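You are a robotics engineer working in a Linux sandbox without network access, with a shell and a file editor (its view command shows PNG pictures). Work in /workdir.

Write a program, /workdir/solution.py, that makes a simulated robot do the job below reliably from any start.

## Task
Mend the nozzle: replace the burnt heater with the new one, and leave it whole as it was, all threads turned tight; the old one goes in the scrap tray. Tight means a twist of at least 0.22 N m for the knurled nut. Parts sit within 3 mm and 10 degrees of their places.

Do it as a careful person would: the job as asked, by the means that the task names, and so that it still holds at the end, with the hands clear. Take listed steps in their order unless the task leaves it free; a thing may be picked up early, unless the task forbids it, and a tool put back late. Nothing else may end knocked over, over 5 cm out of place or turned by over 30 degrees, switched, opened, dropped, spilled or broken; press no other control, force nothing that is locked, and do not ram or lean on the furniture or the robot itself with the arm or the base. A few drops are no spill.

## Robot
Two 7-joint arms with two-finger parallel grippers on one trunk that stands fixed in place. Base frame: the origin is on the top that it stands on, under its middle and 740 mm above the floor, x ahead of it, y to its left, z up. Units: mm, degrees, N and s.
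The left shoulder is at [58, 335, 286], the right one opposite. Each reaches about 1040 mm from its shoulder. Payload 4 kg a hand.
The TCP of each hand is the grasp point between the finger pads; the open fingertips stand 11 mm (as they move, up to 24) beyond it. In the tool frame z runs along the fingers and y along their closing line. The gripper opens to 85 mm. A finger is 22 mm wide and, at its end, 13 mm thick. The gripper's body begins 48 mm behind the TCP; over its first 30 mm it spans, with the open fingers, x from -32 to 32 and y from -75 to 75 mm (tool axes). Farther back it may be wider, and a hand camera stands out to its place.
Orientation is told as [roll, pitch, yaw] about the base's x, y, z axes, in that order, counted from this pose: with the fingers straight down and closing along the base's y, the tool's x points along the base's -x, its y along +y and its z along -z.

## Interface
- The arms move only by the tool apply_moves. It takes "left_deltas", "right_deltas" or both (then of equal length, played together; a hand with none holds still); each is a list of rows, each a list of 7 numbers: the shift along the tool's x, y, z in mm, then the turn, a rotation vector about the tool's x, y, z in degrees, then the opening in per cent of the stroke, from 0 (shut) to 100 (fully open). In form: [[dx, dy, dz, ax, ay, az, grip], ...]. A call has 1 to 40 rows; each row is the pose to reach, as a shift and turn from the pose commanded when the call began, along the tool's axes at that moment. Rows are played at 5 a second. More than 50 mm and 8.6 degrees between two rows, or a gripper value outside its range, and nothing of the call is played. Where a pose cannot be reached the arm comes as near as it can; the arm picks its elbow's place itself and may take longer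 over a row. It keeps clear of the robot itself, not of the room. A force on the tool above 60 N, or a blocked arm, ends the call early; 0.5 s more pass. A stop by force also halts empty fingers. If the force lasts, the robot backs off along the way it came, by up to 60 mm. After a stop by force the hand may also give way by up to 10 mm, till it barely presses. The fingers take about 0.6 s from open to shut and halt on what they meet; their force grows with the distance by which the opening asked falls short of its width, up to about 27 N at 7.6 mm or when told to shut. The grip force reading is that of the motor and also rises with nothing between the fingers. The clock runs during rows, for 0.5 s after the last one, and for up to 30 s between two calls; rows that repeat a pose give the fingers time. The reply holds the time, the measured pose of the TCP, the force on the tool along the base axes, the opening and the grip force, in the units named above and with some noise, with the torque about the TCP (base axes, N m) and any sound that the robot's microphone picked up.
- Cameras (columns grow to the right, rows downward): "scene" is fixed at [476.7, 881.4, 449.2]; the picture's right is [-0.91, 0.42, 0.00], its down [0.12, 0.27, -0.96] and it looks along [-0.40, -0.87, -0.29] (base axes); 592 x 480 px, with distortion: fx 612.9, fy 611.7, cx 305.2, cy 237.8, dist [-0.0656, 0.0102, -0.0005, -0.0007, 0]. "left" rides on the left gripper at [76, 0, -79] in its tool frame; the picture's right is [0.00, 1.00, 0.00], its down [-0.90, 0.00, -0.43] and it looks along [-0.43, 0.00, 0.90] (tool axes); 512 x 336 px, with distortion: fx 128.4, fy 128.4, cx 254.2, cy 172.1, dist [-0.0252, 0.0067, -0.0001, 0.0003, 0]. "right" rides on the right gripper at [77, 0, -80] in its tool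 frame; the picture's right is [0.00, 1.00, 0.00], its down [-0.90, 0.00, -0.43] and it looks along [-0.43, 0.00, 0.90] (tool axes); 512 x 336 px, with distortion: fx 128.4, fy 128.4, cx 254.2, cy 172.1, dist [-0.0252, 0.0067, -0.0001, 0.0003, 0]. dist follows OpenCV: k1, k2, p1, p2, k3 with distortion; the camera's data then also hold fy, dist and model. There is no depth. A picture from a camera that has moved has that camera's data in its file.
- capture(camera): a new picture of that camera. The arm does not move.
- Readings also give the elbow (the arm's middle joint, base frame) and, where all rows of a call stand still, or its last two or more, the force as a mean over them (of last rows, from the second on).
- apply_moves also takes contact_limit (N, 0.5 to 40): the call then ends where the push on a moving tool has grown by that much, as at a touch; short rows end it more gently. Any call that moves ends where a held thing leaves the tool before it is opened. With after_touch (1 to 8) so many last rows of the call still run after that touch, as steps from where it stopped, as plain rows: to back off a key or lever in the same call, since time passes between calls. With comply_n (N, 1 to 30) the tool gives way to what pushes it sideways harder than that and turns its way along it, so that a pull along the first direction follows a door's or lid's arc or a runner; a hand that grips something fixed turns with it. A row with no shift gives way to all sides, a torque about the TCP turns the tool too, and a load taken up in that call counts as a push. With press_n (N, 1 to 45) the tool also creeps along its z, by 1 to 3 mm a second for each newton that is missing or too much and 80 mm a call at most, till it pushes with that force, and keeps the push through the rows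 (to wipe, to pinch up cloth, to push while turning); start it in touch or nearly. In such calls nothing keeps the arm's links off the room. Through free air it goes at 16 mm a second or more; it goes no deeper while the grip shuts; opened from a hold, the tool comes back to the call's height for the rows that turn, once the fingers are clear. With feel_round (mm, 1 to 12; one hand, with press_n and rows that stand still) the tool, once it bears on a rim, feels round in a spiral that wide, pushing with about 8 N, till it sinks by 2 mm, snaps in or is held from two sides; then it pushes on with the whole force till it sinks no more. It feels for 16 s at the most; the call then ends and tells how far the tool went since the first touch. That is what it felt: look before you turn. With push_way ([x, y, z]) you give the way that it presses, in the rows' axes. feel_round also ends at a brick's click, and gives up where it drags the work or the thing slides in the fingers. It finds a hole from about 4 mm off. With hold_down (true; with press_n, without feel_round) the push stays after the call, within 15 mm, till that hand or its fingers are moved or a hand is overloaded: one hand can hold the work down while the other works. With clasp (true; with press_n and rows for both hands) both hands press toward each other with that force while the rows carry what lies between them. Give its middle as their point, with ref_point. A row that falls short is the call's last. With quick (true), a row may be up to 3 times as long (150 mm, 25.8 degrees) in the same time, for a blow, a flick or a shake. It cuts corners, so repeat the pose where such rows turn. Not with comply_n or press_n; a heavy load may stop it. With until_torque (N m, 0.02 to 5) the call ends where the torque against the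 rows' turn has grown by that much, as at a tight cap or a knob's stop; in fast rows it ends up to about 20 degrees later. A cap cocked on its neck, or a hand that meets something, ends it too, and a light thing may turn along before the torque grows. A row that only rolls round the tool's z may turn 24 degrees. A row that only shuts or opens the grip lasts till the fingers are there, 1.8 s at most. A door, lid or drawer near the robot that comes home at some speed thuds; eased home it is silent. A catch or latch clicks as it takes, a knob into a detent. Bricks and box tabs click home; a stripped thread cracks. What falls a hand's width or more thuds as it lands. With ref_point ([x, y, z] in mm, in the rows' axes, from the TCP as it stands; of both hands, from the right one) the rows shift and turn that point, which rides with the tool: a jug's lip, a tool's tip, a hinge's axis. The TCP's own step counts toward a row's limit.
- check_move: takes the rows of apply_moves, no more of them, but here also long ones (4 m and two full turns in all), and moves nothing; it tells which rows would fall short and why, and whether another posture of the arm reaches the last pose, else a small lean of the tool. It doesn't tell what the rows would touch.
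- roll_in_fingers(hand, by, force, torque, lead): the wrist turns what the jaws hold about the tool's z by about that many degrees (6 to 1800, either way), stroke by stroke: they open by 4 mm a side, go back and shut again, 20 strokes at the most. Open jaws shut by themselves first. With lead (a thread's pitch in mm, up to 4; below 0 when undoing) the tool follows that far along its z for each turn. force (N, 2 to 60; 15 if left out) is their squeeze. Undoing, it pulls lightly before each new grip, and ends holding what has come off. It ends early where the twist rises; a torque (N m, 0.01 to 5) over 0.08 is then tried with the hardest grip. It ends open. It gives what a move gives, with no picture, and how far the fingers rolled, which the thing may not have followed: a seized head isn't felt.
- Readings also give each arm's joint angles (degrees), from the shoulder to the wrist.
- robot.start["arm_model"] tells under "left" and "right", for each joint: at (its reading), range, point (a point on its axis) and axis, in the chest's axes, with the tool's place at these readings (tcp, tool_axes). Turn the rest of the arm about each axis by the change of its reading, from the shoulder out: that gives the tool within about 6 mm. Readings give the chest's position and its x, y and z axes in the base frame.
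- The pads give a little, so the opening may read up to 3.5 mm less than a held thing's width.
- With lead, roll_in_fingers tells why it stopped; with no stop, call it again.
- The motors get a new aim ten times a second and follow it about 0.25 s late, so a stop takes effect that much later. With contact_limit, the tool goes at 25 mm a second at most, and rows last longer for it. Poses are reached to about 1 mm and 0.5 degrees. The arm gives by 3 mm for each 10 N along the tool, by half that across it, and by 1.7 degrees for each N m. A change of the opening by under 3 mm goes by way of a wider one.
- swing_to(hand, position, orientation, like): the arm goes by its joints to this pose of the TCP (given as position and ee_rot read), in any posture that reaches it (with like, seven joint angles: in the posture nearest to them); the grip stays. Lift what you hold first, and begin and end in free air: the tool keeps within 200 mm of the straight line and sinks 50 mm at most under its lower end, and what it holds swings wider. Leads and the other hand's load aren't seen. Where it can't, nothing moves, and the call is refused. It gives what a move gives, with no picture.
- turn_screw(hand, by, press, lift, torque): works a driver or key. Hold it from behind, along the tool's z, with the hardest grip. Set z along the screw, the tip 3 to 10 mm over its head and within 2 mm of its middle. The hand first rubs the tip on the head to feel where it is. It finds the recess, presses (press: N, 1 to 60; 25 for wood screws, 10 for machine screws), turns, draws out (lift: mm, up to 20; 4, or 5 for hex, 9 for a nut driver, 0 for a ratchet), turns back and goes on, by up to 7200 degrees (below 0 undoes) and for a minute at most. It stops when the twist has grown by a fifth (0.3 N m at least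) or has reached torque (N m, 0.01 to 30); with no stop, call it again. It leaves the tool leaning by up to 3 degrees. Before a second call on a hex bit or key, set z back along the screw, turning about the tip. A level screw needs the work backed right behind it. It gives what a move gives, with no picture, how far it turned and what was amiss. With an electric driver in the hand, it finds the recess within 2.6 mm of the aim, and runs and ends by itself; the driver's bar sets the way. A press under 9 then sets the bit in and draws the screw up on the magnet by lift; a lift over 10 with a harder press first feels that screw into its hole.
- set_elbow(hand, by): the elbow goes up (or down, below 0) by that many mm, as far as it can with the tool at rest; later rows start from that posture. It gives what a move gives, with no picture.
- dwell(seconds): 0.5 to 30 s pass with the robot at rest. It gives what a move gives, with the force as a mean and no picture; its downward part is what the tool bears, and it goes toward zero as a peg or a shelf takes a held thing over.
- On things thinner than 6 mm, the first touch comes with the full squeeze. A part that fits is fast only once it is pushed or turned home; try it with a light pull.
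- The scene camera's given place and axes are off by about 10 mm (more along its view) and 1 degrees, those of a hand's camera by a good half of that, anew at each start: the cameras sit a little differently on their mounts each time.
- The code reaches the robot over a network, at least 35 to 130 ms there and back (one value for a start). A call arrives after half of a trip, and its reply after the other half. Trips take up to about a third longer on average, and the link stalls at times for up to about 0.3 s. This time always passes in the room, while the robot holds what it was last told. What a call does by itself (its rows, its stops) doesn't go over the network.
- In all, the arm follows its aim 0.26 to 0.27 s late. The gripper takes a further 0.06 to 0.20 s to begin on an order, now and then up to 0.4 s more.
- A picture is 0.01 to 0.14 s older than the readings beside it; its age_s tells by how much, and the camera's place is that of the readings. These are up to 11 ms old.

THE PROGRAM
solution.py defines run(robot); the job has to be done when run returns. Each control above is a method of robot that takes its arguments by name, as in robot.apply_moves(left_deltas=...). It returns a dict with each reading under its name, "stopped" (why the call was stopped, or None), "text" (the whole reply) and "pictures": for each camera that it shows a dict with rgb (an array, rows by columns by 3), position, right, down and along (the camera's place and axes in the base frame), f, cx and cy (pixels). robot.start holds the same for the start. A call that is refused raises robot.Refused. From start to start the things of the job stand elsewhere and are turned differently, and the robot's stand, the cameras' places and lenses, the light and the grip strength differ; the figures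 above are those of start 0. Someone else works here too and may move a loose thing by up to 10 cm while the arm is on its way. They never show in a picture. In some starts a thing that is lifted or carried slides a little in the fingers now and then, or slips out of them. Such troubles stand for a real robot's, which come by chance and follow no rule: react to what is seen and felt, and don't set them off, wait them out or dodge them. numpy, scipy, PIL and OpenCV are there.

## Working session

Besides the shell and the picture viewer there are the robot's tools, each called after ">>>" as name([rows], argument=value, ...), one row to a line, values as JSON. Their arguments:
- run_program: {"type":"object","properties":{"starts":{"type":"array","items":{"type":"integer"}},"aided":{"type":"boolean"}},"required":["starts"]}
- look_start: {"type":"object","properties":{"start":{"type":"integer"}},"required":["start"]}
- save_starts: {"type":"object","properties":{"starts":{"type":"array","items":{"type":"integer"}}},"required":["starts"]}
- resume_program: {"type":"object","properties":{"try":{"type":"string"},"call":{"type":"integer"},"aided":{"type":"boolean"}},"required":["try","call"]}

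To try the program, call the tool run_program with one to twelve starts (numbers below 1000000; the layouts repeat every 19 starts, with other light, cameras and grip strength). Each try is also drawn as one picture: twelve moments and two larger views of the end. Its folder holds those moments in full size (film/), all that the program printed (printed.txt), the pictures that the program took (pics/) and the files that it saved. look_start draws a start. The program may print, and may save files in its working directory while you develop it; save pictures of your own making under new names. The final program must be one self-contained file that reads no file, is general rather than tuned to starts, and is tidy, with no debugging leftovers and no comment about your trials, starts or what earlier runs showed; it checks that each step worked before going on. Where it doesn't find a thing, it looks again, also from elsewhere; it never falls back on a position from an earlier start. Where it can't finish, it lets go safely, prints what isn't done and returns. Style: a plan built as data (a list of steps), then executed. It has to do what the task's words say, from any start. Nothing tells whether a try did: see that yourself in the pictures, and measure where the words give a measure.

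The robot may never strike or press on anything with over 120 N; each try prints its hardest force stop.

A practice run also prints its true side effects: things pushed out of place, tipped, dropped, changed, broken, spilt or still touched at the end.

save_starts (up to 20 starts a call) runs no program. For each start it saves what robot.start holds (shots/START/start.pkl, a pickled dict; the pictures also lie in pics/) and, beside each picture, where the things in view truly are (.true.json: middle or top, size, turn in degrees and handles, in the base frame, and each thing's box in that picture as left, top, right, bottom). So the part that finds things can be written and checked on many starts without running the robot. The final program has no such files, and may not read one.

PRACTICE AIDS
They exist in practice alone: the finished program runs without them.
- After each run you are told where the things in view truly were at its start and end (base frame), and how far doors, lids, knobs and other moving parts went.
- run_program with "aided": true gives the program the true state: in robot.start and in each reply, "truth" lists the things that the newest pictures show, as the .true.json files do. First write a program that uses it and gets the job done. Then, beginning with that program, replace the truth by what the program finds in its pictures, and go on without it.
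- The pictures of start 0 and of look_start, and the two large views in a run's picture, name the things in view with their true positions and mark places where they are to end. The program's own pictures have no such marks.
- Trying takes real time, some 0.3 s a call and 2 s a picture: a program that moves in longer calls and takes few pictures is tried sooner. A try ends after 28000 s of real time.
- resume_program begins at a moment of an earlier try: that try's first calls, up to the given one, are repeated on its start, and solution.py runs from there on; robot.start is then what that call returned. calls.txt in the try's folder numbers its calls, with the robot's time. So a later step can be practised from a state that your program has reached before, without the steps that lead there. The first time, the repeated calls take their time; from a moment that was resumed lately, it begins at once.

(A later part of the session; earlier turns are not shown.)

View /tmp/inv.png

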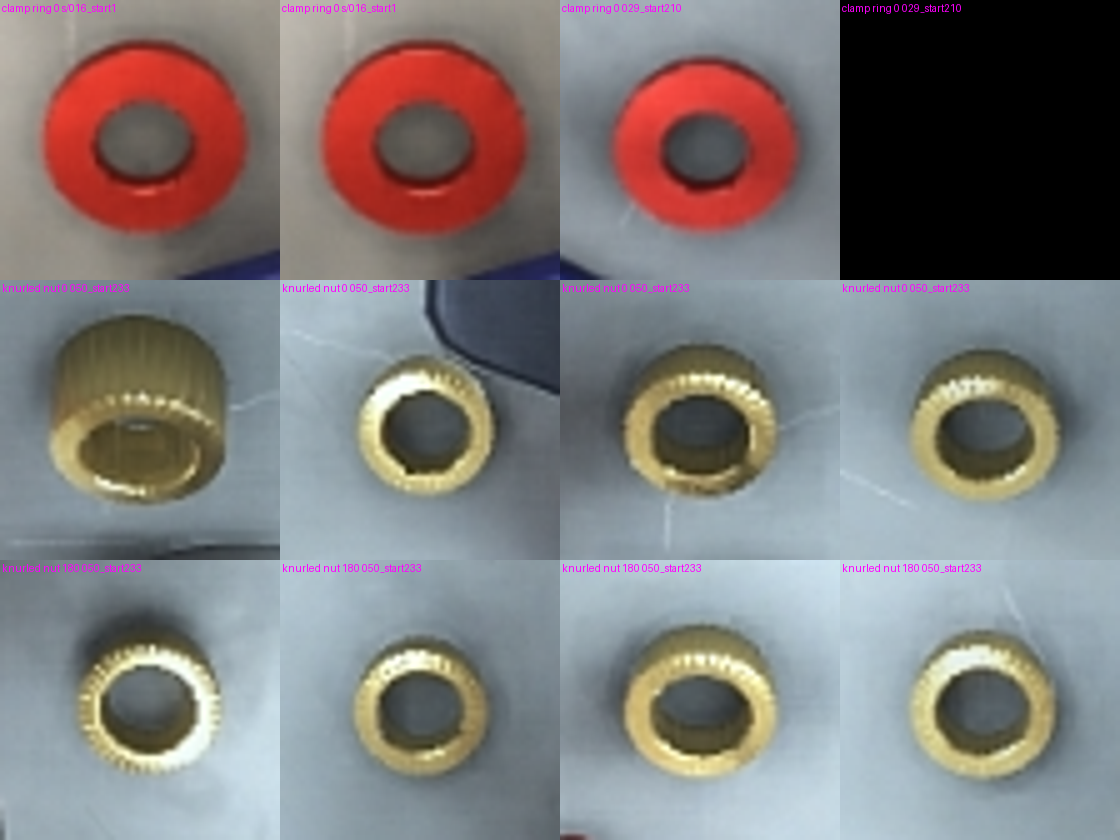

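```bash
cd /workdir && wc -l src/*.py && cat src/g_job.py
```

```text
  215 src/a_geom.py
  227 src/b_vision.py
  133 src/c_things.py
  237 src/d_arm.py
  267 src/e_plan.py
  188 src/f_eyes.py
  429 src/g_job.py
 1696 total


# ---------------------------------------------------------------- the steps of the job

SNUG_TWIST, FIRM_TWIST = 0.3, 0.5
PATIENCE = 1000  # seconds after which a step is not tried again
SEARCH_ROUND = np.vstack([np.zeros((3, 3)), place_of(at(yaw=np.arange(7) * 360 * 3 / 7) @ at(220))])


class Job:
    """The steps that the plan names. Each one checks its result, raises Trouble if it is bad, and can be run again."""

    def __init__(self, robot):
        readings = dict(robot.start)
        self.arms = [Arm(robot, name, readings) for name in ('left', 'right')]
        self.bench = Bench(self.arms)
        self.eyes = Eyes(robot, self.bench)
        self.nut = self.bench.things['nut']
        self.undone = 0.0

    @property
    def time(self):
        return self.arms[0].readings['time_s']

    # ---- getting about

    def travel(self, arm, goal, opening=STROKE, depth=0.0):
        """Move one arm to where it can go down by a depth, after sending the other one to its rest."""
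        for other in self.arms:
            if other is not arm or (arm.wound_up and not arm.part):
                self.rest(other)
        why = arm.travel(goal, self.bench.obstacles(arm) + [LOOSE_THINGS], opening, depth)
        if why and (why in (NO_ROUTE, FELL_SHORT) or not arm.part):
            self.bench.barred.append((arm, goal))
        if why:
            raise Trouble(f'the {arm.name} arm did not get there: {why}')

    def rest(self, arm):
        """Take an arm out of the way, by swinging its joints if no path leads there."""
        _, halfway, goal = arm.high_poses()
        solids = self.bench.obstacles(arm) + [LOOSE_THINGS]

        def rests():
            return norm(place_of(arm.aim - goal)) < 10 and not arm.wound_up

        if not rests():
            arm.travel(halfway if arm.wound_up else goal, solids, STROKE)
        if not rests():
            arm.go(raised(arm.aim, max(0, SWING_HEIGHT - arm.aim[2, 3])), 15)
        for way in [goal], [halfway, goal], arm.high_poses():
            if not rests() and arm.pose[2, 3] > SWING_HEIGHT - 50:
                for pose in way:
                    arm.swing(pose)
        if not rests():
            raise Trouble(f'the {arm.name} arm cannot get out of the way')

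    def recover(self):
        """Note a part that has slipped out, and bring the hands up to where they can move freely."""
        for arm in self.arms:
            slipped = arm.part and not arm.grips(arm.part)
            if slipped:
                part, arm.part = arm.part, None
                part.pose, part.lost, part.tumbled = arm.pose @ arm.hold, True, True
            if not arm.part and not arm.opening:
                arm.set_opening(max(arm.width, 52) + 20)
            points = arm.part.balls(arm.pose @ arm.hold)[:, :3] - 6 * UP if arm.part else carry(arm.pose, [24 * UP])
            lowest = points[np.argmin(points[:, 2])]
            clear = POST_TOP + 12 if self.bench.by_post(lowest, 40) else 70
            if lowest[2] < clear:
                arm.go(raised(arm.aim, clear - lowest[2]), 10)
            if slipped:
                self.eyes.look_afresh(arm.name)

    def withdraw(self):
        self.recover()
        for arm in self.arms:
            if arm.part:
                self.put(self.bench.move_from_hand(arm, 'bench'))
        for arm in self.arms:
            self.rest(arm)

    def start_afresh(self):
        """Empty the hands and take them away, forget where fallen parts seemed to lie, and allow tighter grips."""
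        self.withdraw()
        for thing in self.bench.things.values():
            thing.lost |= thing.fallen
        self.eyes.look_afresh('scene')
        self.bench.slack += 4

    # ---- finding things

    def look_round(self):
        """Raise both hands and swing them to their rests, taking pictures of the bench on the way."""
        for rank, arm in enumerate(sorted(self.arms, key=lambda arm: -arm.side * arm.pose[1, 3])):
            arm.go(raised(arm.aim, max(0, SWING_HEIGHT - arm.aim[2, 3])))
            for lookout in arm.high_poses()[1 - rank:]:
                arrived = arm.swing(lookout)
                self.eyes.look(arm.name)
            if not arrived:
                raise Trouble(f'the {arm.name} arm cannot get out of the way')
        self.eyes.look('scene')

    def look_at(self, target, distance, arms=None):
        """Take a picture of a point from a side from which it has not been seen yet."""
        arms = arms or [arm for arm in self.arms if arm.part] or self.arms
        for attempt in range(3, -1, -1):
            move = self.bench.lookout(target, distance, [place_of(view.frame) for view in self.eyes.views], arms)
            try:
                self.travel(move.arm, move.goal, move.arm.clear_width)
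                return self.eyes.look(move.arm.name)
            except Trouble as trouble:
                if NO_ROUTE not in str(trouble) or not attempt:
                    raise

    def seek(self, name):
        """Find a thing in the pictures at hand, or else in new ones from more and more places."""
        thing = self.bench.things[name]
        centre = around = self.bench.centre if thing.pose is None else place_of(thing.pose) * (1, 1, 0)
        glimpses = 0
        for offset in SEARCH_ROUND:
            glimpse = self.eyes.locate(thing, around, glimpses > 4)
            if not thing.lost:
                return
            glimpses += glimpse is not None
            around, distance = (centre + offset, 260) if glimpse is None else (glimpse, 100)
            self.look_at(around, distance)
        raise Trouble(f'the {name} is nowhere to be seen')

    def survey_nozzle(self):
        """Look down on the nozzle and all round it, with the arm that stands farther from it."""
        self.bench.worker = max(self.arms, key=lambda arm: norm(arm.shoulder - self.bench.centre))
        for _ in range(2):
            self.look_at(self.bench.centre, 330, [self.bench.worker])

    def measure_nozzle(self):
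        """Look closely at the nozzle from several sides, which also tells how the hand's camera is mounted."""
        self.bench.choose_worker()
        for _ in range(4):
            self.look_at(self.bench.centre + 115 * UP, 85, [self.bench.worker])
        self.eyes.measure_nozzle(self.bench.worker.name)
        for name in ('nut', 'ring', 'guard', 'burnt heater'):
            part = self.bench.things[name]
            part.pose, part.lost = self.bench.seat(part), False
        self.bench.choose_worker()

    def confirm(self, thing):
        """Make sure from the newest picture that a thing is where it is thought to be."""
        if not self.eyes.confirm(thing):
            thing.lost = True
            raise Trouble(f'the {thing.name} is not where it was')

    # ---- moving parts

    def bring(self, name, place):
        """Bring a part to the post, the bench or the tray, by way of the bench if need be."""
        bench, part = self.bench, self.bench.things[name]
        for _ in range(8):
            for thing in (bench.tray, part):
                if thing.lost:
                    self.seek(thing.name)
            if part.place == 'tray' and not bench.in_tray(part, part.pose):
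                part.place = 'bench'
            if part.place == place and (part.seated or place != 'post'):
                return
            holder = next((arm for arm in self.arms if arm.part is part), None)
            if holder:
                self.put(bench.move_from_hand(holder, place))
            else:
                move = bench.next_move(part, 'bench' if part.tumbled and place == 'post' else place)
                self.pick(part, move)
                self.put(move)
        raise Trouble(f'the {name} does not get to the {place}')

    def check_way_on(self, part, move):
        """Make sure, before the part is taken, that the robot will find a way to the end of the move."""
        arm, up = move.arm, hover_height(move.goal, move.place)
        end = raised(move.goal, up) @ move.grip
        if arm.route(end, self.bench.obstacles(arm, part) + [LOOSE_THINGS], 0, up) is None:
            self.bench.barred.append((arm, end))
            raise Trouble(f'there is no clear way on for the {part.name}')

    def pick(self, part, move):
        arm, up, planned = move.arm, hover_height(part.pose, part.place), part.pose @ move.grip
        self.travel(arm, raised(planned, up), part.opening(move.grip), up)
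        self.check_way_on(part, move)
        if part.place != 'post':
            self.eyes.look_afresh(arm.name)
            self.confirm(part)
        tool = part.pose @ move.grip
        if norm(place_of(tool - planned)) > 7 or norm(step_between(planned, tool)[3:]) > 10:
            raise Trouble(f'the {part.name} has shifted')
        top, way_down = raised(tool, up), at(z=np.r_[np.arange(up, 0, -5), 0]) @ tool
        why = arm.play(arm.line(top) + [top]) or arm.play(way_down, contact_limit=8)
        blocked = bool(why or norm(place_of(arm.pose - tool)) > 6)
        if not blocked:
            arm.set_opening(0)
        if blocked or not arm.grips(part):
            arm.let_go(part.opening(move.grip), top)
            self.bench.barred += [(arm, tool)] * blocked
            part.lost = True
            self.eyes.look_afresh(arm.name)
            raise Trouble(f'the fingers missed the {part.name}')
        self.lift(arm, part)

    def lift(self, arm, part):
        """Raise a part that the fingers have shut on."""
        tool = at(*place_of(arm.pose - arm.aim)) @ arm.aim
        arm.part, arm.hold = part, np.linalg.inv(tool) @ part.pose
        arm.hold[1, 3] -= part.middle(arm.hold)[1]  # the fingers have centred it
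        up, part.place, part.seated = hover_height(part.pose, part.place), 'hand', False
        why = arm.go(raised(arm.aim, up), 10)
        if why or not arm.grips(part):
            raise Trouble(f'the {part.name} did not come up: {why}')

    def put(self, move):
        arm, part, goal = move.arm, move.arm.part, move.goal
        up = hover_height(goal, move.place)
        self.travel(arm, raised(goal, up) @ np.linalg.inv(arm.hold), depth=up)
        self.eyes.check_hold(arm)
        if move.place == 'tray':
            self.confirm(self.bench.tray)
        arm.go(raised(goal, up) @ np.linalg.inv(arm.hold))
        if move.place == 'post':
            self.thread_on(arm, goal)
        elif abs(self.lower(arm, goal)) > 12:
            self.bench.bumps.append(drum(goal, part.radius, 0, 40))
            raise Trouble(f'the {part.name} did not come to rest at the height of the {move.place}')
        arm.let_go(part.opening(move.grip), raised(arm.aim, up))
        steady = not (part.fallen or part.tumbled)
        part.lost, part.seated = not steady and move.place != 'tray', move.place == 'post'
        part.pose, part.place = goal, move.place
        if move.place != 'post':
            self.eyes.look_afresh(arm.name)
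            for thing in [part] * steady + [self.bench.tray] * (move.place == 'tray'):
                self.confirm(thing)

    def lower(self, arm, goal):
        """Lower the held part till it touches. Returns how far above the goal its foot then is."""
        above = arm.touch_down(goal @ np.linalg.inv(arm.hold))
        if not arm.grips(arm.part):
            raise Trouble(f'the {arm.part.name} slipped out of the fingers')
        return above

    def thread_on(self, arm, seat):
        """Lower the held part over the post, feeling round for the way where it catches, and turn its key home."""
        part, widths = arm.part, [4, 4, 4, 7, 7]
        while (above := self.lower(arm, seat)) > (KEY_HEIGHT if part.key else part.leeway):
            if not widths:
                part.tumbled = True
                raise Trouble(f'the {part.name} does not go down the post')
            arm.press([arm.aim] * 3, feel_round=widths.pop(0))
            x, y, z = place_of(arm.pose @ arm.hold)
            if z < part.seat + above - 4:
                seat = at(x, y, part.seat, yaw_of(seat))
            else:
                arm.go(raised(arm.aim, 5))
        if part.key == 'plug':
            self.feel_for_fork(arm, seat)
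        elif above > part.leeway:
            self.feel_for_slot(arm, seat)

    def turn_to_stop(self, arm, seat, degrees):
        """Turn the held part round the post under a light push. Returns whether its key stops it."""
        turns = at(yaw=np.linspace(0, degrees, min(int(abs(degrees)) + 2, 40)))
        return bool(arm.press(seat @ turns @ np.linalg.inv(seat) @ arm.aim, until_torque=0.25))

    def feel_for_fork(self, arm, seat):
        """Turn the heater to and fro till the fork has taken its plug and stops it both ways, and leave it midway."""
        start, stops = yaw_of(arm.aim), []
        for reach in (12, -12, 26, -26, 26, -26):
            stopped = self.turn_to_stop(arm, seat, wrap(start + reach - yaw_of(arm.aim)))
            stops = stops[-1:] + [wrap(yaw_of(arm.aim) - start)] if stopped else []
            if len(stops) == 2 and np.ptp(stops) < 10 and (arm.pose @ arm.hold)[2, 3] < seat[2, 3] + arm.part.leeway:
                self.turn_to_stop(arm, seat, np.mean(stops) - stops[1])
                return
        arm.part.tumbled = True
        raise Trouble('the plug of the heater does not find the fork')

    def feel_for_slot(self, arm, seat):
        """Turn the guard, stroke by stroke, till its slot has dropped over the plug, and leave the plug midway in it."""
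        guard, (first, last) = arm.part, self.stroke_yaws()
        height, stroke = (arm.pose @ arm.hold)[2, 3], min(last - first, 100)
        for _ in range(int(400 / stroke) + 1):
            self.regrip(arm, guard, lambda yaws: at(*place_of(seat)[:2], height, yaws) @ guard.grip(0), first)
            arm.hold = np.linalg.inv(guard.grip(0))
            if self.turn_to_stop(arm, seat, stroke) and (arm.pose @ arm.hold)[2, 3] < height - 8:
                self.turn_to_stop(arm, seat, -SLOT_PLAY)
                return
        raise self.upside_down(arm)

    def upside_down(self, arm):
        """Note that the held part is the wrong way up. Returns the trouble to raise."""
        arm.hold, arm.part.pose = arm.part.end_over_end(arm.hold), arm.part.end_over_end(arm.part.pose)
        return Trouble(f'the {arm.part.name} is upside down')

    def regrip(self, arm, part, tools, yaw):
        """Open the fingers, turn the wrist to a yaw and shut them on a part; tools gives the poses for yaws."""
        now = self.bench.work_yaws.mean() + wrap(yaw_of(arm.aim) - self.bench.work_yaws.mean())
        way = tools(np.linspace(now, yaw, int(abs(now - yaw) / 20) + 2))
        poses = np.concatenate([way[:1], way[:1], way, way[-1:].repeat(4, 0)])
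        why = arm.play(poses, [2 * part.radius + 13] * (len(poses) - 3) + [0] * 3)
        if why or not arm.grips(part):
            raise Trouble(f'the fingers missed the {part.name}: {why}')

    # ---- the nut

    def stroke_yaws(self):
        """The tool's yaws at the two ends of a stroke on the post; undoing goes from the first to the second."""
        yaws = self.bench.work_yaws
        half = min(90, (yaws[-1] - yaws[0]) / 2 - 5)
        return yaws.mean() - half, yaws.mean() + half

    def on_nut(self, yaws, further=0.0):
        """Tool poses that hold the nut where it is on its thread, or when it is undone further."""
        rise = PITCH * (np.clip(self.undone, 0, THREAD_TURN) + further) / 360
        return at(*self.bench.centre[:2], NUT_HOME + rise, yaws) @ self.nut.grip(0)

    def reach_nut(self, yaw):
        arm, tool = self.bench.worker, self.on_nut(yaw)
        self.travel(arm, raised(tool, 45), self.nut.opening(), 45)
        if arm.go(tool, 5, contact_limit=8):
            raise Trouble('the fingers do not get down to the nut')

    def stroke(self, start, turns, until=None):
        """Take the nut at a yaw and turn it by the rows of turns, or until a twist. Returns why it ended early."""
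        arm = self.bench.worker
        self.regrip(arm, self.nut, self.on_nut, start)
        limit = {'until_torque': max(until - float(arm.reading('wrist_torque')[2]), 0.8 * until)} if until else {}
        why = arm.play(self.on_nut(start + turns, turns), **limit)
        self.undone += turns[-1] / 2 + wrap(yaw_of(arm.pose) - start - turns[-1] / 2)
        return why

    def pull_off(self):
        """Pull lightly at the gripped nut, and lift it if it yields. Returns whether it does."""
        arm, nut = self.bench.worker, self.nut
        if arm.go(raised(arm.aim, 8), 2, contact_limit=5):
            return False
        nut.pose, self.undone = at(*self.bench.centre[:2], arm.pose[2, 3] - nut.grip(0)[2, 3]), THREAD_TURN
        self.lift(arm, nut)
        return True

    def unscrew(self):
        """Undo the nut stroke by stroke till it yields to a light pull, and set it aside."""
        nut, (first, last) = self.nut, self.stroke_yaws()
        if nut.lost:
            self.seek('nut')
        if nut.place == 'post':
            self.reach_nut(first)
        while nut.place == 'post':
            why = self.stroke(first, np.linspace(0, last - first, int((last - first) / 18) + 2)[1:])
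            if why or self.undone > THREAD_TURN + 1500:
                raise Trouble('the nut does not come off')
            if self.undone > THREAD_TURN - 100:
                self.pull_off()
        self.bring('nut', 'bench')

    def pull_tight(self, yaw):
        """Pull the snug nut twice, till the twist is firm or the fingers slip. Returns whether it then stands fast."""
        turns = -np.arange(1.2, 40, 1.2)
        for _ in range(2):
            self.stroke(yaw, turns, FIRM_TWIST)
        return bool(self.stroke(yaw, turns, SNUG_TWIST))

    def screw_on(self):
        """Run the nut down stroke by stroke, slowly towards the end, till it is snug, and pull it tight."""
        arm, (first, last), caught = self.bench.worker, self.stroke_yaws(), False
        if self.undone >= THREAD_TURN:
            self.bring('nut', 'post')
        self.reach_nut(last)
        while self.undone > -720:
            fast = np.arange(15, min(last - first, self.undone - 100) + 1, 15.0)
            turns = -np.r_[fast, np.arange(15 * len(fast), last - first, 2.5)[1:]]
            if self.stroke(last, turns, SNUG_TWIST) and self.pull_tight(last):
                arm.let_go(self.nut.opening(), raised(arm.aim, 45))
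                if self.undone < 400:
                    return
                self.unscrew()
                raise Trouble('the nut jammed on its thread')
            if not caught and self.undone < THREAD_TURN - 350:
                if self.pull_off():  # the thread takes it one way up only
                    raise self.upside_down(arm)
                caught = True
        self.undone = THREAD_TURN
        raise Trouble('the nut does not get tight')


PLAN = [
    ('look round the bench', Job.look_round),
    ('find the nozzle', Job.seek, 'nozzle'),
    ('look at it from above', Job.survey_nozzle),
    ('find the leaflet', Job.seek, 'leaflet'),
    ('measure the nozzle', Job.measure_nozzle),
    ('find the scrap tray', Job.seek, 'scrap tray'),
    ('find the new heater', Job.seek, 'new heater'),
    ('unscrew the nut and set it aside', Job.unscrew),
    ('set the clamp ring aside', Job.bring, 'ring', 'bench'),
    ('set the heat guard aside', Job.bring, 'guard', 'bench'),
    ('put the burnt heater in the scrap tray', Job.bring, 'burnt heater', 'tray'),
    ('fit the new heater', Job.bring, 'new heater', 'post'),
    ('refit the heat guard', Job.bring, 'guard', 'post'),
    ('refit the clamp ring', Job.bring, 'ring', 'post'),
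    ('screw the nut on tight', Job.screw_on),
    ('take the hands away', Job.withdraw),
]


def attempt(job, step, arguments, tries):
    """Run a step, recovering and running it again after trouble. Returns whether it worked."""
    job.bench.barred, job.bench.slack, deadline = [], 0.0, job.time + PATIENCE
    for count in takewhile(lambda _: job.time < deadline, range(tries)):
        try:
            if count:
                (job.recover if count % 4 else job.start_afresh)()
            step(job, *arguments)
            return True
        except Exception as trouble:
            print(f'Trouble: {trouble}.')
    return False


def run(robot):
    job = Job(robot)
    for index, (title, step, *arguments) in enumerate(PLAN):
        print(f'Step {index + 1}: {title}.')
        if not attempt(job, step, arguments, 16):
            attempt(job, Job.withdraw, (), 2)
            print('Not done: ' + '; '.join(title for title, *_ in PLAN[index:]) + '.')
            return
    print('The nozzle is mended.')
```

```bash
cd /workdir && cat src/e_plan.py src/f_eyes.py
```

```text
# ---------------------------------------------------------------- the bench, and ways to move a part on it

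YAWS = np.arange(0.0, 360.0, 10.0)
TILTS = np.array([0.0, 15.0, -15.0, 30.0, -30.0, 45.0, 60.0])
RIGHTING_GRIPS = [(0, 45), (0, 60), (180, -45), (180, -30)]
SHIFTING_TILTS = (0, 15, -15, 30, -30, 45, -45, 60)
UNEXPLORED, LOOSE_THINGS = (block(at(), (-900, -900, 0), (900, 900, top)) for top in (275, 60))
WALLS = [block(at(yaw=turn), (510, -1500, 0), (900, 1500, 1500)) for turn in (0, 180)]  # as seen from the post
NO_WAY = -1000.0

Move = namedtuple('Move', 'score arm grip goal place')


def hover_height(pose, place):
    """How far a part has to rise from where it stands before it can go sideways."""
    return POST_TOP + 12 - pose[2, 3] if place == 'post' else 70.0


def merit(margin):
    return np.where(margin >= 1, np.minimum(margin, 24) + margin / 50, NO_WAY)


def feasible(moves):
    return [move for move in moves if move.score > NO_WAY / 2]


def best_of(moves, purpose):
    if not feasible(moves):
        raise Trouble(f'no arm has room to {purpose}')
    return max(moves, key=lambda move: move.score)


class Bench:
    """What is known of the things on the bench, and of the room that they leave."""

    def __init__(self, arms):
        self.arms = arms
        self.worker = self.work_yaws = None
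        self.things = things_of_the_job()
        self.tray, self.leaflet = self.things['scrap tray'], self.things['leaflet']
        self.bumps, self.barred, self.ground = [], [], []
        self.slack = 0.0  # how much of the usual clearance may be given up to get at a part

    @property
    def post(self):
        return self.things['nozzle'].pose

    @property
    def centre(self):
        """The foot of the post or, while that is unknown, a point before the robot."""
        return np.array([100.0, 0, 0]) if self.post is None else place_of(self.post)

    def seat(self, part):
        return raised(self.post, part.seat)

    def by_post(self, point, within):
        return norm((point - self.centre)[:2]) < within

    def over(self, thing, half, point):
        """Whether a point is above the rectangle, of half sizes as given, on which a thing stands."""
        return not thing.lost and np.all(np.abs(carry(np.linalg.inv(thing.pose), [point])[0, :2]) < half[:2])

    def in_tray(self, part, pose):
        return self.over(self.tray, TRAY, part.middle(pose))

    def floor(self, point):
        """The height at which a part comes to rest at a point; close to the nozzle's plate, it leans on that."""
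        if self.over(self.things['nozzle'], np.add(PLATE, 13), point):
            return PLATE[2]
        return TRAY_FLOOR * self.over(self.tray, TRAY, point)

    def solids(self, without=None, over_post=False):
        """All that stands on the bench, but for one thing and, if asked, all that is on the post."""
        solids = MAST + self.bumps + [solid for arm in self.arms for solid in pedestal(arm.shoulder)]
        left_out = ['hand'] + ['post'] * over_post + ['tray'] * self.tray.lost
        for thing in self.things.values():
            if not (thing is without or thing.lost or thing.place in left_out):
                solids += placed(thing.shape, thing.pose)
        return solids

    def obstacles(self, arm, without=None, over_post=False):
        """The solids, the walls and the other arm, which is taken to be at rest."""
        other, = (a for a in self.arms if a is not arm)
        rest = other.rest_pose()
        resting = arm_solids(other.shoulder, posture(other.shoulder, rest)[1], rest) + hand_solids(rest, STROKE)
        walls = [] if self.post is None else placed(WALLS, self.post)
        return self.solids(without, over_post) + resting + walls + [UNEXPLORED] * self.leaflet.lost

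    def unless_barred(self, arm, tools, margins):
        """The margins, lessened near poses that the arm has failed to reach, and negative for poses like those."""
        for tool in (tool for who, tool in self.barred if who is arm):
            near = norm(place_of(tools - tool)[..., :2]) < 30
            margins = np.where(near, np.minimum(margins, 0.5 + margins / 2), margins)
            margins = np.where(near & (norm(norm((tools - tool)[..., :3, :3])) < 0.55), -1, margins)
        return margins

    def lookout(self, target, distance, used, arms):
        """A move to a pose from which a hand's camera sees a point, away from the camera places used so far."""
        tilts, further = TILTS[:5, None], np.array([0, 60, 160])[:, None, None]
        tools = tool_pose(*target, YAWS, tilts) @ at(z=-distance - further)
        eyes = place_of(tools @ CAMERA)
        novelty = np.min([norm(eyes - eye) / (distance + 110) for eye in used] + [np.full(eyes.shape[:3], 0.8)], 0)
        seen = in_sight(eyes, target + 0.3 * (eyes - target), self.solids())
        cost = 0.4 * np.abs(tilts) + 0.5 * further - 60 * (novelty + seen)
        moves = []
        for arm in arms:
            margins = arm.room(tools, arm.clear_width, self.obstacles(arm) + [LOOSE_THINGS], arm.load)
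            scores = merit(self.unless_barred(arm, tools, margins) - 6) - cost - 30 * (arm is not self.worker)
            moves.append(Move(scores.max(), arm, None, tools.reshape(-1, 4, 4)[np.argmax(scores)], None))
        return best_of(moves, 'look from another side')

    def margins(self, arm, part, poses, grip, place):
        """The arm's margin when it has a grip on a part at the poses, all at one spot, and on the way up from there."""
        spot = np.reshape(poses, (-1, 4, 4))[0]
        heights = np.linspace(0, hover_height(spot, place), 3 + (place == 'post'))
        way_up = np.array([raised(poses @ grip, height) for height in heights])
        margins = arm.room(way_up, part.opening(grip), self.obstacles(arm, part, place == 'post')).min(0)
        slack = self.slack * (place != 'post' and norm(place_of(spot - part.pose)) < 1)
        return self.unless_barred(arm, poses @ grip, margins + slack)

    def grip_scores(self, part, pose, place, arms, tilts):
        """How good each arm, tilt and yaw is for holding a part that stands at a pose."""
        scores, poses = np.full((2, len(TILTS), len(YAWS)), NO_WAY), at(*place_of(pose), YAWS)
        for arm, (index, tilt) in product(arms, enumerate(TILTS[:tilts])):
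            cost = 0.3 * abs(tilt) + 8 * (arm is not self.worker)
            scores[self.arms.index(arm), index] = merit(self.margins(arm, part, poses, part.grip(tilt), place)) - cost
        return scores

    def outline(self):
        """Hull of the feet of all that is known to stand, or to have stood, on the bench."""
        circle = carry(spin('z', YAWS), [(1.0, 0, 0)])[:, 0]
        corners = np.array([(x, y, 0) for x in (-1, 1) for y in (-1, 1)])
        feet = [arm.shoulder + 47 * circle for arm in self.arms] + [point + 10 * circle for point in self.ground]
        feet += [48 * circle, carry(self.post, corners * PLATE), carry(self.tray.pose, corners * TRAY),
                 carry(self.leaflet.pose, corners * (210, 0, 0))]
        return cv2.convexHull(np.vstack(feet)[:, :2].astype(np.float32))

    def spots(self, part, place):
        """Spots in the tray or on the bench where a part can stand, each with its cost, the best first."""
        if place == 'tray':
            return [(self.tray.pose @ at(x, y, TRAY_FLOOR), np.hypot(x, y) / 5) for x in (0, -20, 20) for y in (0, -6, 6)]
        steps = np.arange(-360, 361, 12.0)
        spots = carry(self.post, [(x, y, 0) for x in steps for y in steps])
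        outline = self.outline()
        inside = np.array([cv2.pointPolygonTest(outline, (x, y), True) for x, y, _ in spots]) - part.radius
        solids = self.solids(part) + [block(self.tray.pose, np.negative(TRAY), TRAY)]
        gap = np.min([distance_to(solids, spots + (0, 0, z)) for z in (3, 50, 100)], 0) - part.reach
        cost = 0.04 * norm(spots - self.centre) - 0.4 * np.minimum(gap, 32) - 0.2 * np.minimum(inside, 30)
        if part.height > part.radius:  # it may roll, so it is kept back from the bench's edge, to which the fork points
            cost += 0.1 * np.maximum(dot(spots - self.centre, self.post[:3, 0]), -70)
        chosen = []
        for index in np.argsort(cost):
            if gap[index] > 10 and inside[index] > -20 and all(norm(spots[index] - spots[k]) > 30 for k in chosen):
                chosen.append(index)
        return [(at(*spots[index]), cost[index] - cost[chosen[0]]) for index in chosen[:45]]

    def settings_down(self, part, takings, place, stance, onward=None):
        """The moves begun as takings, ended in a stance at a place, with room there for one of the onward takings."""
        moves = []
        for spot, cost in self.spots(part, place) if takings else []:
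            goals, after = spot @ at(yaw=YAWS) @ stance, np.inf
            if onward is not None:
                after = np.max([self.margins(arm, part, goals, grip, place) for _, arm, grip, *_ in onward], 0)
            for first, arm, grip, *_ in takings:
                margins = np.minimum(self.margins(arm, part, goals, grip, place), after)
                scores = merit(margins) - cost - np.abs(wrap(yaw_of(goals @ grip) - yaw_of(arm.aim))) / 90
                score = min(scores.max(), first) + (scores.max() + first) / 10 - 5 * (arm is not self.worker)
                moves.append(Move(score, arm, grip, goals[np.argmax(scores)], place))
        return feasible(moves)

    def move_from_hand(self, arm, place):
        """The best move for a part that is held already: to the tray if that is its place, or else to the bench."""
        part, held = arm.part, [Move(30, arm, np.linalg.inv(arm.hold), None, None)]
        if part.fallen:
            return self.righting_move(part, place, held)
        moves = self.settings_down(part, held * (place == 'tray'), 'tray', at())
        return best_of(moves or self.settings_down(part, held, 'bench', at()), f'put the {part.name} down')

    def takings(self, part, moves):
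        """Those of the moves for which the arm has room to take a fallen part, also beside its plug; the best first."""
        takings, plug = [], MAST + placed(part.shape[1:], part.pose)
        for _, arm, grip, *_ in moves:
            if arm.room(part.pose @ grip, part.opening(grip), plug) > 0:
                score = merit(self.margins(arm, part, part.pose, grip, 'bench')) - 6 * abs(grip[2, 1])
                takings.append(Move(score, arm, grip, None, None))
        return sorted(feasible(takings), key=lambda move: -move.score)[:6]

    def righting_move(self, part, place, held=()):
        """The best move for a fallen part: into the tray if that is its place, towards standing, or to more room."""
        def begun(grips):
            return [Move(0, arm, part.fallen_grip(*grip), None, None) for arm, grip in product(self.arms, grips)]

        turns, lying, turned = range(0, 360, 30 if part.pose[2, 2] < -0.5 else 90), *map(part.stance_after, (0, 90))
        shifting = held or self.takings(part, begun(product(turns, SHIFTING_TILTS)))
        righting = [move for move in begun(RIGHTING_GRIPS) if self.settings_down(part, [move], 'bench', turned)]
        moves = self.settings_down(part, shifting, 'tray', lying) if place == 'tray' else []
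        if not moves:
            turning = self.settings_down(part, held or self.takings(part, righting), 'bench', turned)
            turning = sorted(turning, key=lambda move: -move.score)[:6]
            moves = list(islice((move for move in turning if self.leads_on(part, move, place)), 1))
        moves = moves or righting and self.settings_down(part, shifting, 'bench', lying, righting)
        return best_of(moves or self.settings_down(part, held, 'bench', lying), f'stand the {part.name} up')

    def leads_on(self, part, move, place):
        """Whether a further move towards its place can be found for a part after this one."""
        pose, part.pose = part.pose, move.goal
        try:
            return bool(self.next_move(part, place))
        except Trouble:
            return False
        finally:
            part.pose = pose

    def goals(self, part, place):
        """Where the part may end, each with the scores of the grips there."""
        if place == 'post':
            return [(self.seat(part), self.grip_scores(part, self.seat(part), place, [self.worker], 1))]
        arms, tilts = (self.arms, len(TILTS)) if place == 'tray' else ([self.worker], 1)
        return [(spot, self.grip_scores(part, spot, place, arms, tilts) - cost) for spot, cost in self.spots(part, place)]

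    def next_move(self, part, place):
        """The best move that brings a part to its place, or else to a spot from which it can be brought there."""
        def hops(start, end):
            """Scores by turn of the part, arm, tilt and yaw at the start."""
            turns = np.arange(len(YAWS))
            return np.array([np.minimum(start, np.roll(end, -k, -1)) - abs(wrap(YAWS[k])) / 90 for k in turns])

        def best(scores, goal, goal_place):
            turn, arm, tilt, yaw = np.unravel_index(np.argmax(scores), scores.shape)
            grip = spin('z', YAWS[yaw] - yaw_of(part.pose)) @ part.grip(TILTS[tilt])
            if not (keyed and goal_place == 'post'):
                goal = at(*place_of(goal), yaw_of(part.pose) + YAWS[turn])
            return Move(scores.max(), self.arms[arm], grip, goal, goal_place)

        if part.fallen:
            return self.righting_move(part, place)
        keyed = bool(part.key) and place == 'post'
        needed = round((yaw_of(self.post) - yaw_of(part.pose)) / 10) % len(YAWS)
        allowed = np.where(keyed & (np.arange(len(YAWS)) != needed), NO_WAY, 0.0)
        arms = [self.worker] if part.place == 'post' else self.arms
        start = self.grip_scores(part, part.pose, part.place, arms, len(TILTS))
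        goals = self.goals(part, place)
        moves = [best(hops(start, end) + allowed[:, None, None, None], goal, place) for goal, end in goals]
        if max(move.score for move in moves) < 0:
            ends = np.max([end for _, end in goals], 0)
            for spot, cost in self.spots(part, 'bench'):
                middle = self.grip_scores(part, spot, 'bench', self.arms, len(TILTS))
                onward = hops(middle, ends).max((1, 2, 3))
                onward = np.roll(onward[::-1], needed + 1) if keyed else np.full(len(YAWS), onward.max())
                first = hops(start, middle)
                both = np.minimum(first, onward[:, None, None, None]) + (first + onward[:, None, None, None]) / 10
                moves.append(best(both - cost / 2 - 14, spot, 'bench'))
        return best_of(moves, f'bring the {part.name} to the {place}')

    def choose_worker(self):
        """Take the arm with the most room at the post, and note the yaws through which it can turn there."""
        nut, runs = self.things['nut'], []
        for arm in self.arms:
            margins = np.minimum(self.margins(arm, nut, at(*self.centre[:2], NUT_HOME, YAWS), nut.grip(0), 'post'), 40)
            runs += [(arm, first, np.roll(margins, -k)[:count])
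                     for k, first in enumerate(YAWS) for count in range(6, 28)]
        self.worker, first, margins = max(runs, key=lambda run: np.sum(run[2]) if min(run[2]) >= 4 else min(run[2]))
        if min(margins) < 1:
            raise Trouble('neither arm has room to work on the nozzle')
        self.work_yaws = first + YAWS[:len(margins)]


# ---------------------------------------------------------------- seeing the things

MOUNT_DOUBT = (4.5, 4.5, 4.5, 0.45, 0.45, 0.45)
TUBE_STEP = 1.45


def best_tube(guard, views, solids, frames, reach):
    """The grade and spot where the views look most like the guard lying along the x of one of the frames."""
    along, across, guesses = np.arange(-reach, reach, TUBE_STEP), np.arange(-reach, reach, 3 + reach / 80), []
    for frame in frames:
        middles = carry(frame, [(x, y, guard.radius) for y in across[::2] for x in along[::8]])
        total, weight, free = 0.0, 0.1, distance_to(solids, middles) > 18
        for view in views:
            eye, grades = place_of(view.frame), guard_marks(tube_darkness(view, frame, guard.radius, along, across))
            seen = view.pixels(carry(np.linalg.inv(view.frame), middles))[2] & free
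            seen[seen] = in_sight(eye, middles[seen] + 20 * UP, solids + view.blockers)
            share = cv2.resize((seen * 200 / norm(middles - eye)).reshape(len(across[::2]), -1), grades.shape[::-1]) ** 2
            total, weight = total + share * grades, weight + share
        grades = total / weight * (np.abs(along) < reach - 35)
        y, x = np.unravel_index(np.argmax(grades), grades.shape)
        guesses.append((grades[y, x], frame @ at(along[x], across[y])))
    return max(guesses, key=lambda guess: guess[0])


def guard_marks(dark):
    """Grade each place on a tube's lines as the guard's middle: two rows of holes in a plain wall, ends and flanks."""
    def edge(step):
        return np.abs(step) / (np.abs(step) + 0.3)

    def line(z):
        return np.roll(dark[:, :12], round((30 - z) / TUBE_STEP), -1)

    def thirds(z):
        return line(z).reshape(len(dark), 3, 4, -1).mean(2)

    holes = np.min([thirds(z) - np.maximum(thirds(z - 5.8), thirds(z + 5.8)) for z in HOLE_ROWS], 0)
    foot, slot, wall, top = (np.sort(edge(line(z + 3) - line(z - 3)), 1) for z in (1, 23, 41, 59))
    ends = top.mean(1) + foot.mean(1) + 2 * (top - slot)[:, :5].mean(1)
    flanks = uniform_filter1d(edge(dark[:, 12:14] - dark[:, 14:]), 31)
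    outline = ramp(ends, 0.1, 1.5) * ramp(flanks.sum(1) + flanks.min(1), 0.1, 1.2)
    return np.sqrt(ramp(np.median(holes, 1), 0, 0.16) * outline) * ramp(wall.mean(1), 0.4, 0.2)


class Eyes:
    """The cameras, how they are mounted, and the views taken since anything last moved."""

    def __init__(self, robot, bench):
        self.robot, self.bench = robot, bench
        self.mounts, self.views = {}, []

    def look(self, camera):
        blockers = []
        for arm in self.bench.arms:
            blockers += arm_solids(arm.shoulder, arm.reading('elbow'), arm.pose)
            blockers += (finger_solids if arm.name == camera else hand_solids)(arm.pose, arm.width)
        picture = self.robot.capture(camera=camera)['pictures'][camera]
        self.views = self.views[-13:] + [View(camera, picture, self.mounts.get(camera, np.eye(4)), blockers)]

    def look_afresh(self, camera):
        self.views = []
        self.look(camera)

    def calibrate(self, camera, thing, doubt, needed):
        """Find how a camera is mounted from its views of a thing. Returns the thing's pose, refined within the doubt."""
        views = [view for view in self.views if view.camera == camera]
        solids = self.bench.solids(thing)
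        pose, mount = fit(thing.model, thing.pose, views, solids, doubt, thing.pose, MOUNT_DOUBT)
        if rating(thing.model, pose, views, solids, mount) < needed:
            return None
        for view in views:
            view.frame = view.frame @ mount
        if not thing.fallen:
            self.mounts[camera] = self.mounts.get(camera, np.eye(4)) @ mount
        return pose

    def measure_nozzle(self, camera):
        """Find where exactly the nozzle stands and which way its fork points."""
        post = self.bench.things['nozzle']
        pose = self.calibrate(camera, post, (6, 6, 0, 0, 0, 3), 1.5 * post.clarity)
        if pose is None:
            raise Trouble('the pictures of the nozzle do not agree')
        views = [view for view in self.views if view.camera == camera]
        post.pose = max(pose, pose @ at(yaw=180), key=lambda way: self.plate_shown(way, views))

    def plate_shown(self, pose, views):
        """How well the blue in the views agrees with the parts of the plate that the nozzle's fork leaves in sight."""
        points = carry(pose, [(x, y, PLATE[2]) for x in range(-45, 46, 5) for y in range(-55, 56, 5)])
        hiding, total = placed(self.bench.things['nozzle'].model.hiding, pose), 0.0
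        for view in views:
            blue = sample(view.maps['blue'], view.pixels(carry(np.linalg.inv(view.frame), points[None])))
            total += np.sum((blue - 0.5) * in_sight(place_of(view.frame), points, hiding + view.blockers))
        return total

    def nearest_views(self, pose):
        return sorted(self.views, key=lambda view: norm(place_of(view.frame - pose)))[:4]

    def with_plug(self, part, *poses):
        """That one of a heater's poses, turned about its axis, where the views show its plug, and whether surely."""
        views, solids = self.nearest_views(poses[0]), self.bench.solids(part)
        poses = np.concatenate([pose @ at(yaw=np.arange(0, 360, 5)) for pose in poses])
        tips = place_of(poses @ at(37, 0, 11))
        poses, tips = poses[tips[:, 2] > 3], tips[tips[:, 2] > 3]
        evidence = np.array([sum(match(part.plug_face(pose), pose[None], view, solids, 1.5, 0.8)[:, 0] for view in views)
                             for pose in poses]) @ (1, -0.2)
        best = np.argmax(evidence)
        pose, _ = fit(part.plug_face(poses[best]), poses[best], views, solids, (0, 0, 0, 0, 0, 2.5), poses[best])
        return pose, evidence[best] > evidence[norm(tips - tips[best]) > 20].max(initial=0) + 2

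    def lying_guard(self, guard, around):
        """The rating and pose of the likeliest place round a point where the guard lies on its side."""
        solids = self.bench.solids(guard)
        _, spot = best_tube(guard, self.views[-2:], solids, at(*around[:2], 0, np.arange(0, 360, 12)), 230)
        spot[2, 3] = self.bench.floor(place_of(spot))
        views = self.nearest_views(spot)
        grade, spot = best_tube(guard, views, solids, spot @ at(yaw=np.arange(-24, 25, 4)), 60)
        return 1.2 * grade, fit(guard.model, guard.lying(spot), views, solids, (1, 4, 0, 0, 0, 2), spot)[0]

    def turned_right(self, part, pose):
        """A pose found for a part, with its top and its plug the right way round, and whether there is no doubt."""
        last = at() if part.pose is None else part.pose
        if pose[2, 2] > 0.5:
            pose = at(*place_of(pose), yaw_of(last))
        elif part.key == 'slot':
            return pose, True
        ways = [pose, part.end_over_end(pose)]
        ways = [way for way in ways if dot(way[:3, 2], last[:3, 2]) > 0.7 and not part.tumbled] or ways
        return self.with_plug(part, *ways) if part.key == 'plug' else (ways[0], True)

    def on_post(self, part):
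        """The rating and pose of a part if it has dropped over the post."""
        solids = self.bench.solids(part)
        poses = at(*place_of(self.bench.post)[:2], np.arange(part.seat, POST_TOP - 10, 1.5), yaw_of(self.bench.post))
        pose = poses[np.argmax(sum(match(part.model, poses, view, solids, 1.5, 0.5)[0] for view in self.views))]
        return rating(part.model, pose, self.views, solids), pose

    def locate(self, thing, around, insist):
        """Search the views for a lost thing, most of all round a point, and set its pose if they tell it.

        With insist, the likeliest way round will do for a part. Returns where a part was glimpsed, or None.
        """
        bench, last, solids = self.bench, thing.pose, self.bench.solids()
        region = (bench.centre, 650) if last is None else (place_of(last), 330, around)
        grade, pose = find(thing.model, thing.stances, self.views, solids, bench.floor, *region)
        if not isinstance(thing, Part):
            thing.pose, thing.lost = (pose, False) if grade > thing.clarity else (last, True)
            return None
        if thing.key == 'slot':
            grade, pose = max((grade, pose), self.lying_guard(thing, around), key=lambda guess: guess[0])
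        place = 'bench' if pose is None or not bench.in_tray(thing, pose) else 'tray'
        if last is not None and bench.by_post(place_of(last), 25):
            grade_on_post, pose_on_post = self.on_post(thing)
            if grade_on_post > max(grade - 0.1, thing.clarity):
                grade, pose, place, thing.tumbled = grade_on_post, pose_on_post, 'post', False
        if grade < thing.clarity:
            return None
        pose, sure = self.turned_right(thing, pose)
        if insist or (sure and sum(norm(place_of(view.frame - pose)) < 300 for view in self.views) > 1):
            thing.pose, thing.place, thing.lost = pose, place, False
            bench.ground.append(thing.middle(pose))
            thing.seated = place == 'post' and not thing.key and pose[2, 3] < thing.seat + 13
            thing.tumbled &= bool(distance_to(solids, thing.middle(pose) * (1, 1, 0)) < thing.radius + 5)
        return thing.middle(pose)

    def confirm(self, thing):
        """Correct a thing's pose by the newest views. Returns whether they show it about there."""
        camera, needed = self.views[-1].camera, 0.22 if thing.fallen else thing.clarity
        if camera not in self.mounts:
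            return self.calibrate(camera, thing, np.zeros(6), needed) is not None
        solids, turnable = self.bench.solids(thing), thing is self.bench.tray or thing.fallen
        doubt = (3.5, 3.5, 0, 0, 0, 5 * turnable)
        pose, _ = fit(thing.model, thing.pose, self.views, solids, doubt, at(*thing.middle(thing.pose)))
        if rating(thing.model, pose, self.views, solids) < needed:
            return False
        thing.pose = pose
        return True

    def check_hold(self, arm):
        """See how a part sits in the fingers, and correct the arm's hold if it has slid."""
        self.look_afresh(arm.name)
        part, tool = arm.part, arm.pose
        pads = tool @ at(z=fingertip(arm.width) - 8)
        expected = tool @ arm.hold
        pose, _ = fit(part.model, expected, self.views, [], (1.5, 0, 5, 0, 2.5, 0), pads)
        before, after = (rating(part.model, way, self.views, []) for way in (expected, pose))
        if after > max(1.2 * before, part.clarity) and arm.name in self.mounts:
            arm.hold = np.linalg.inv(tool) @ pose
```

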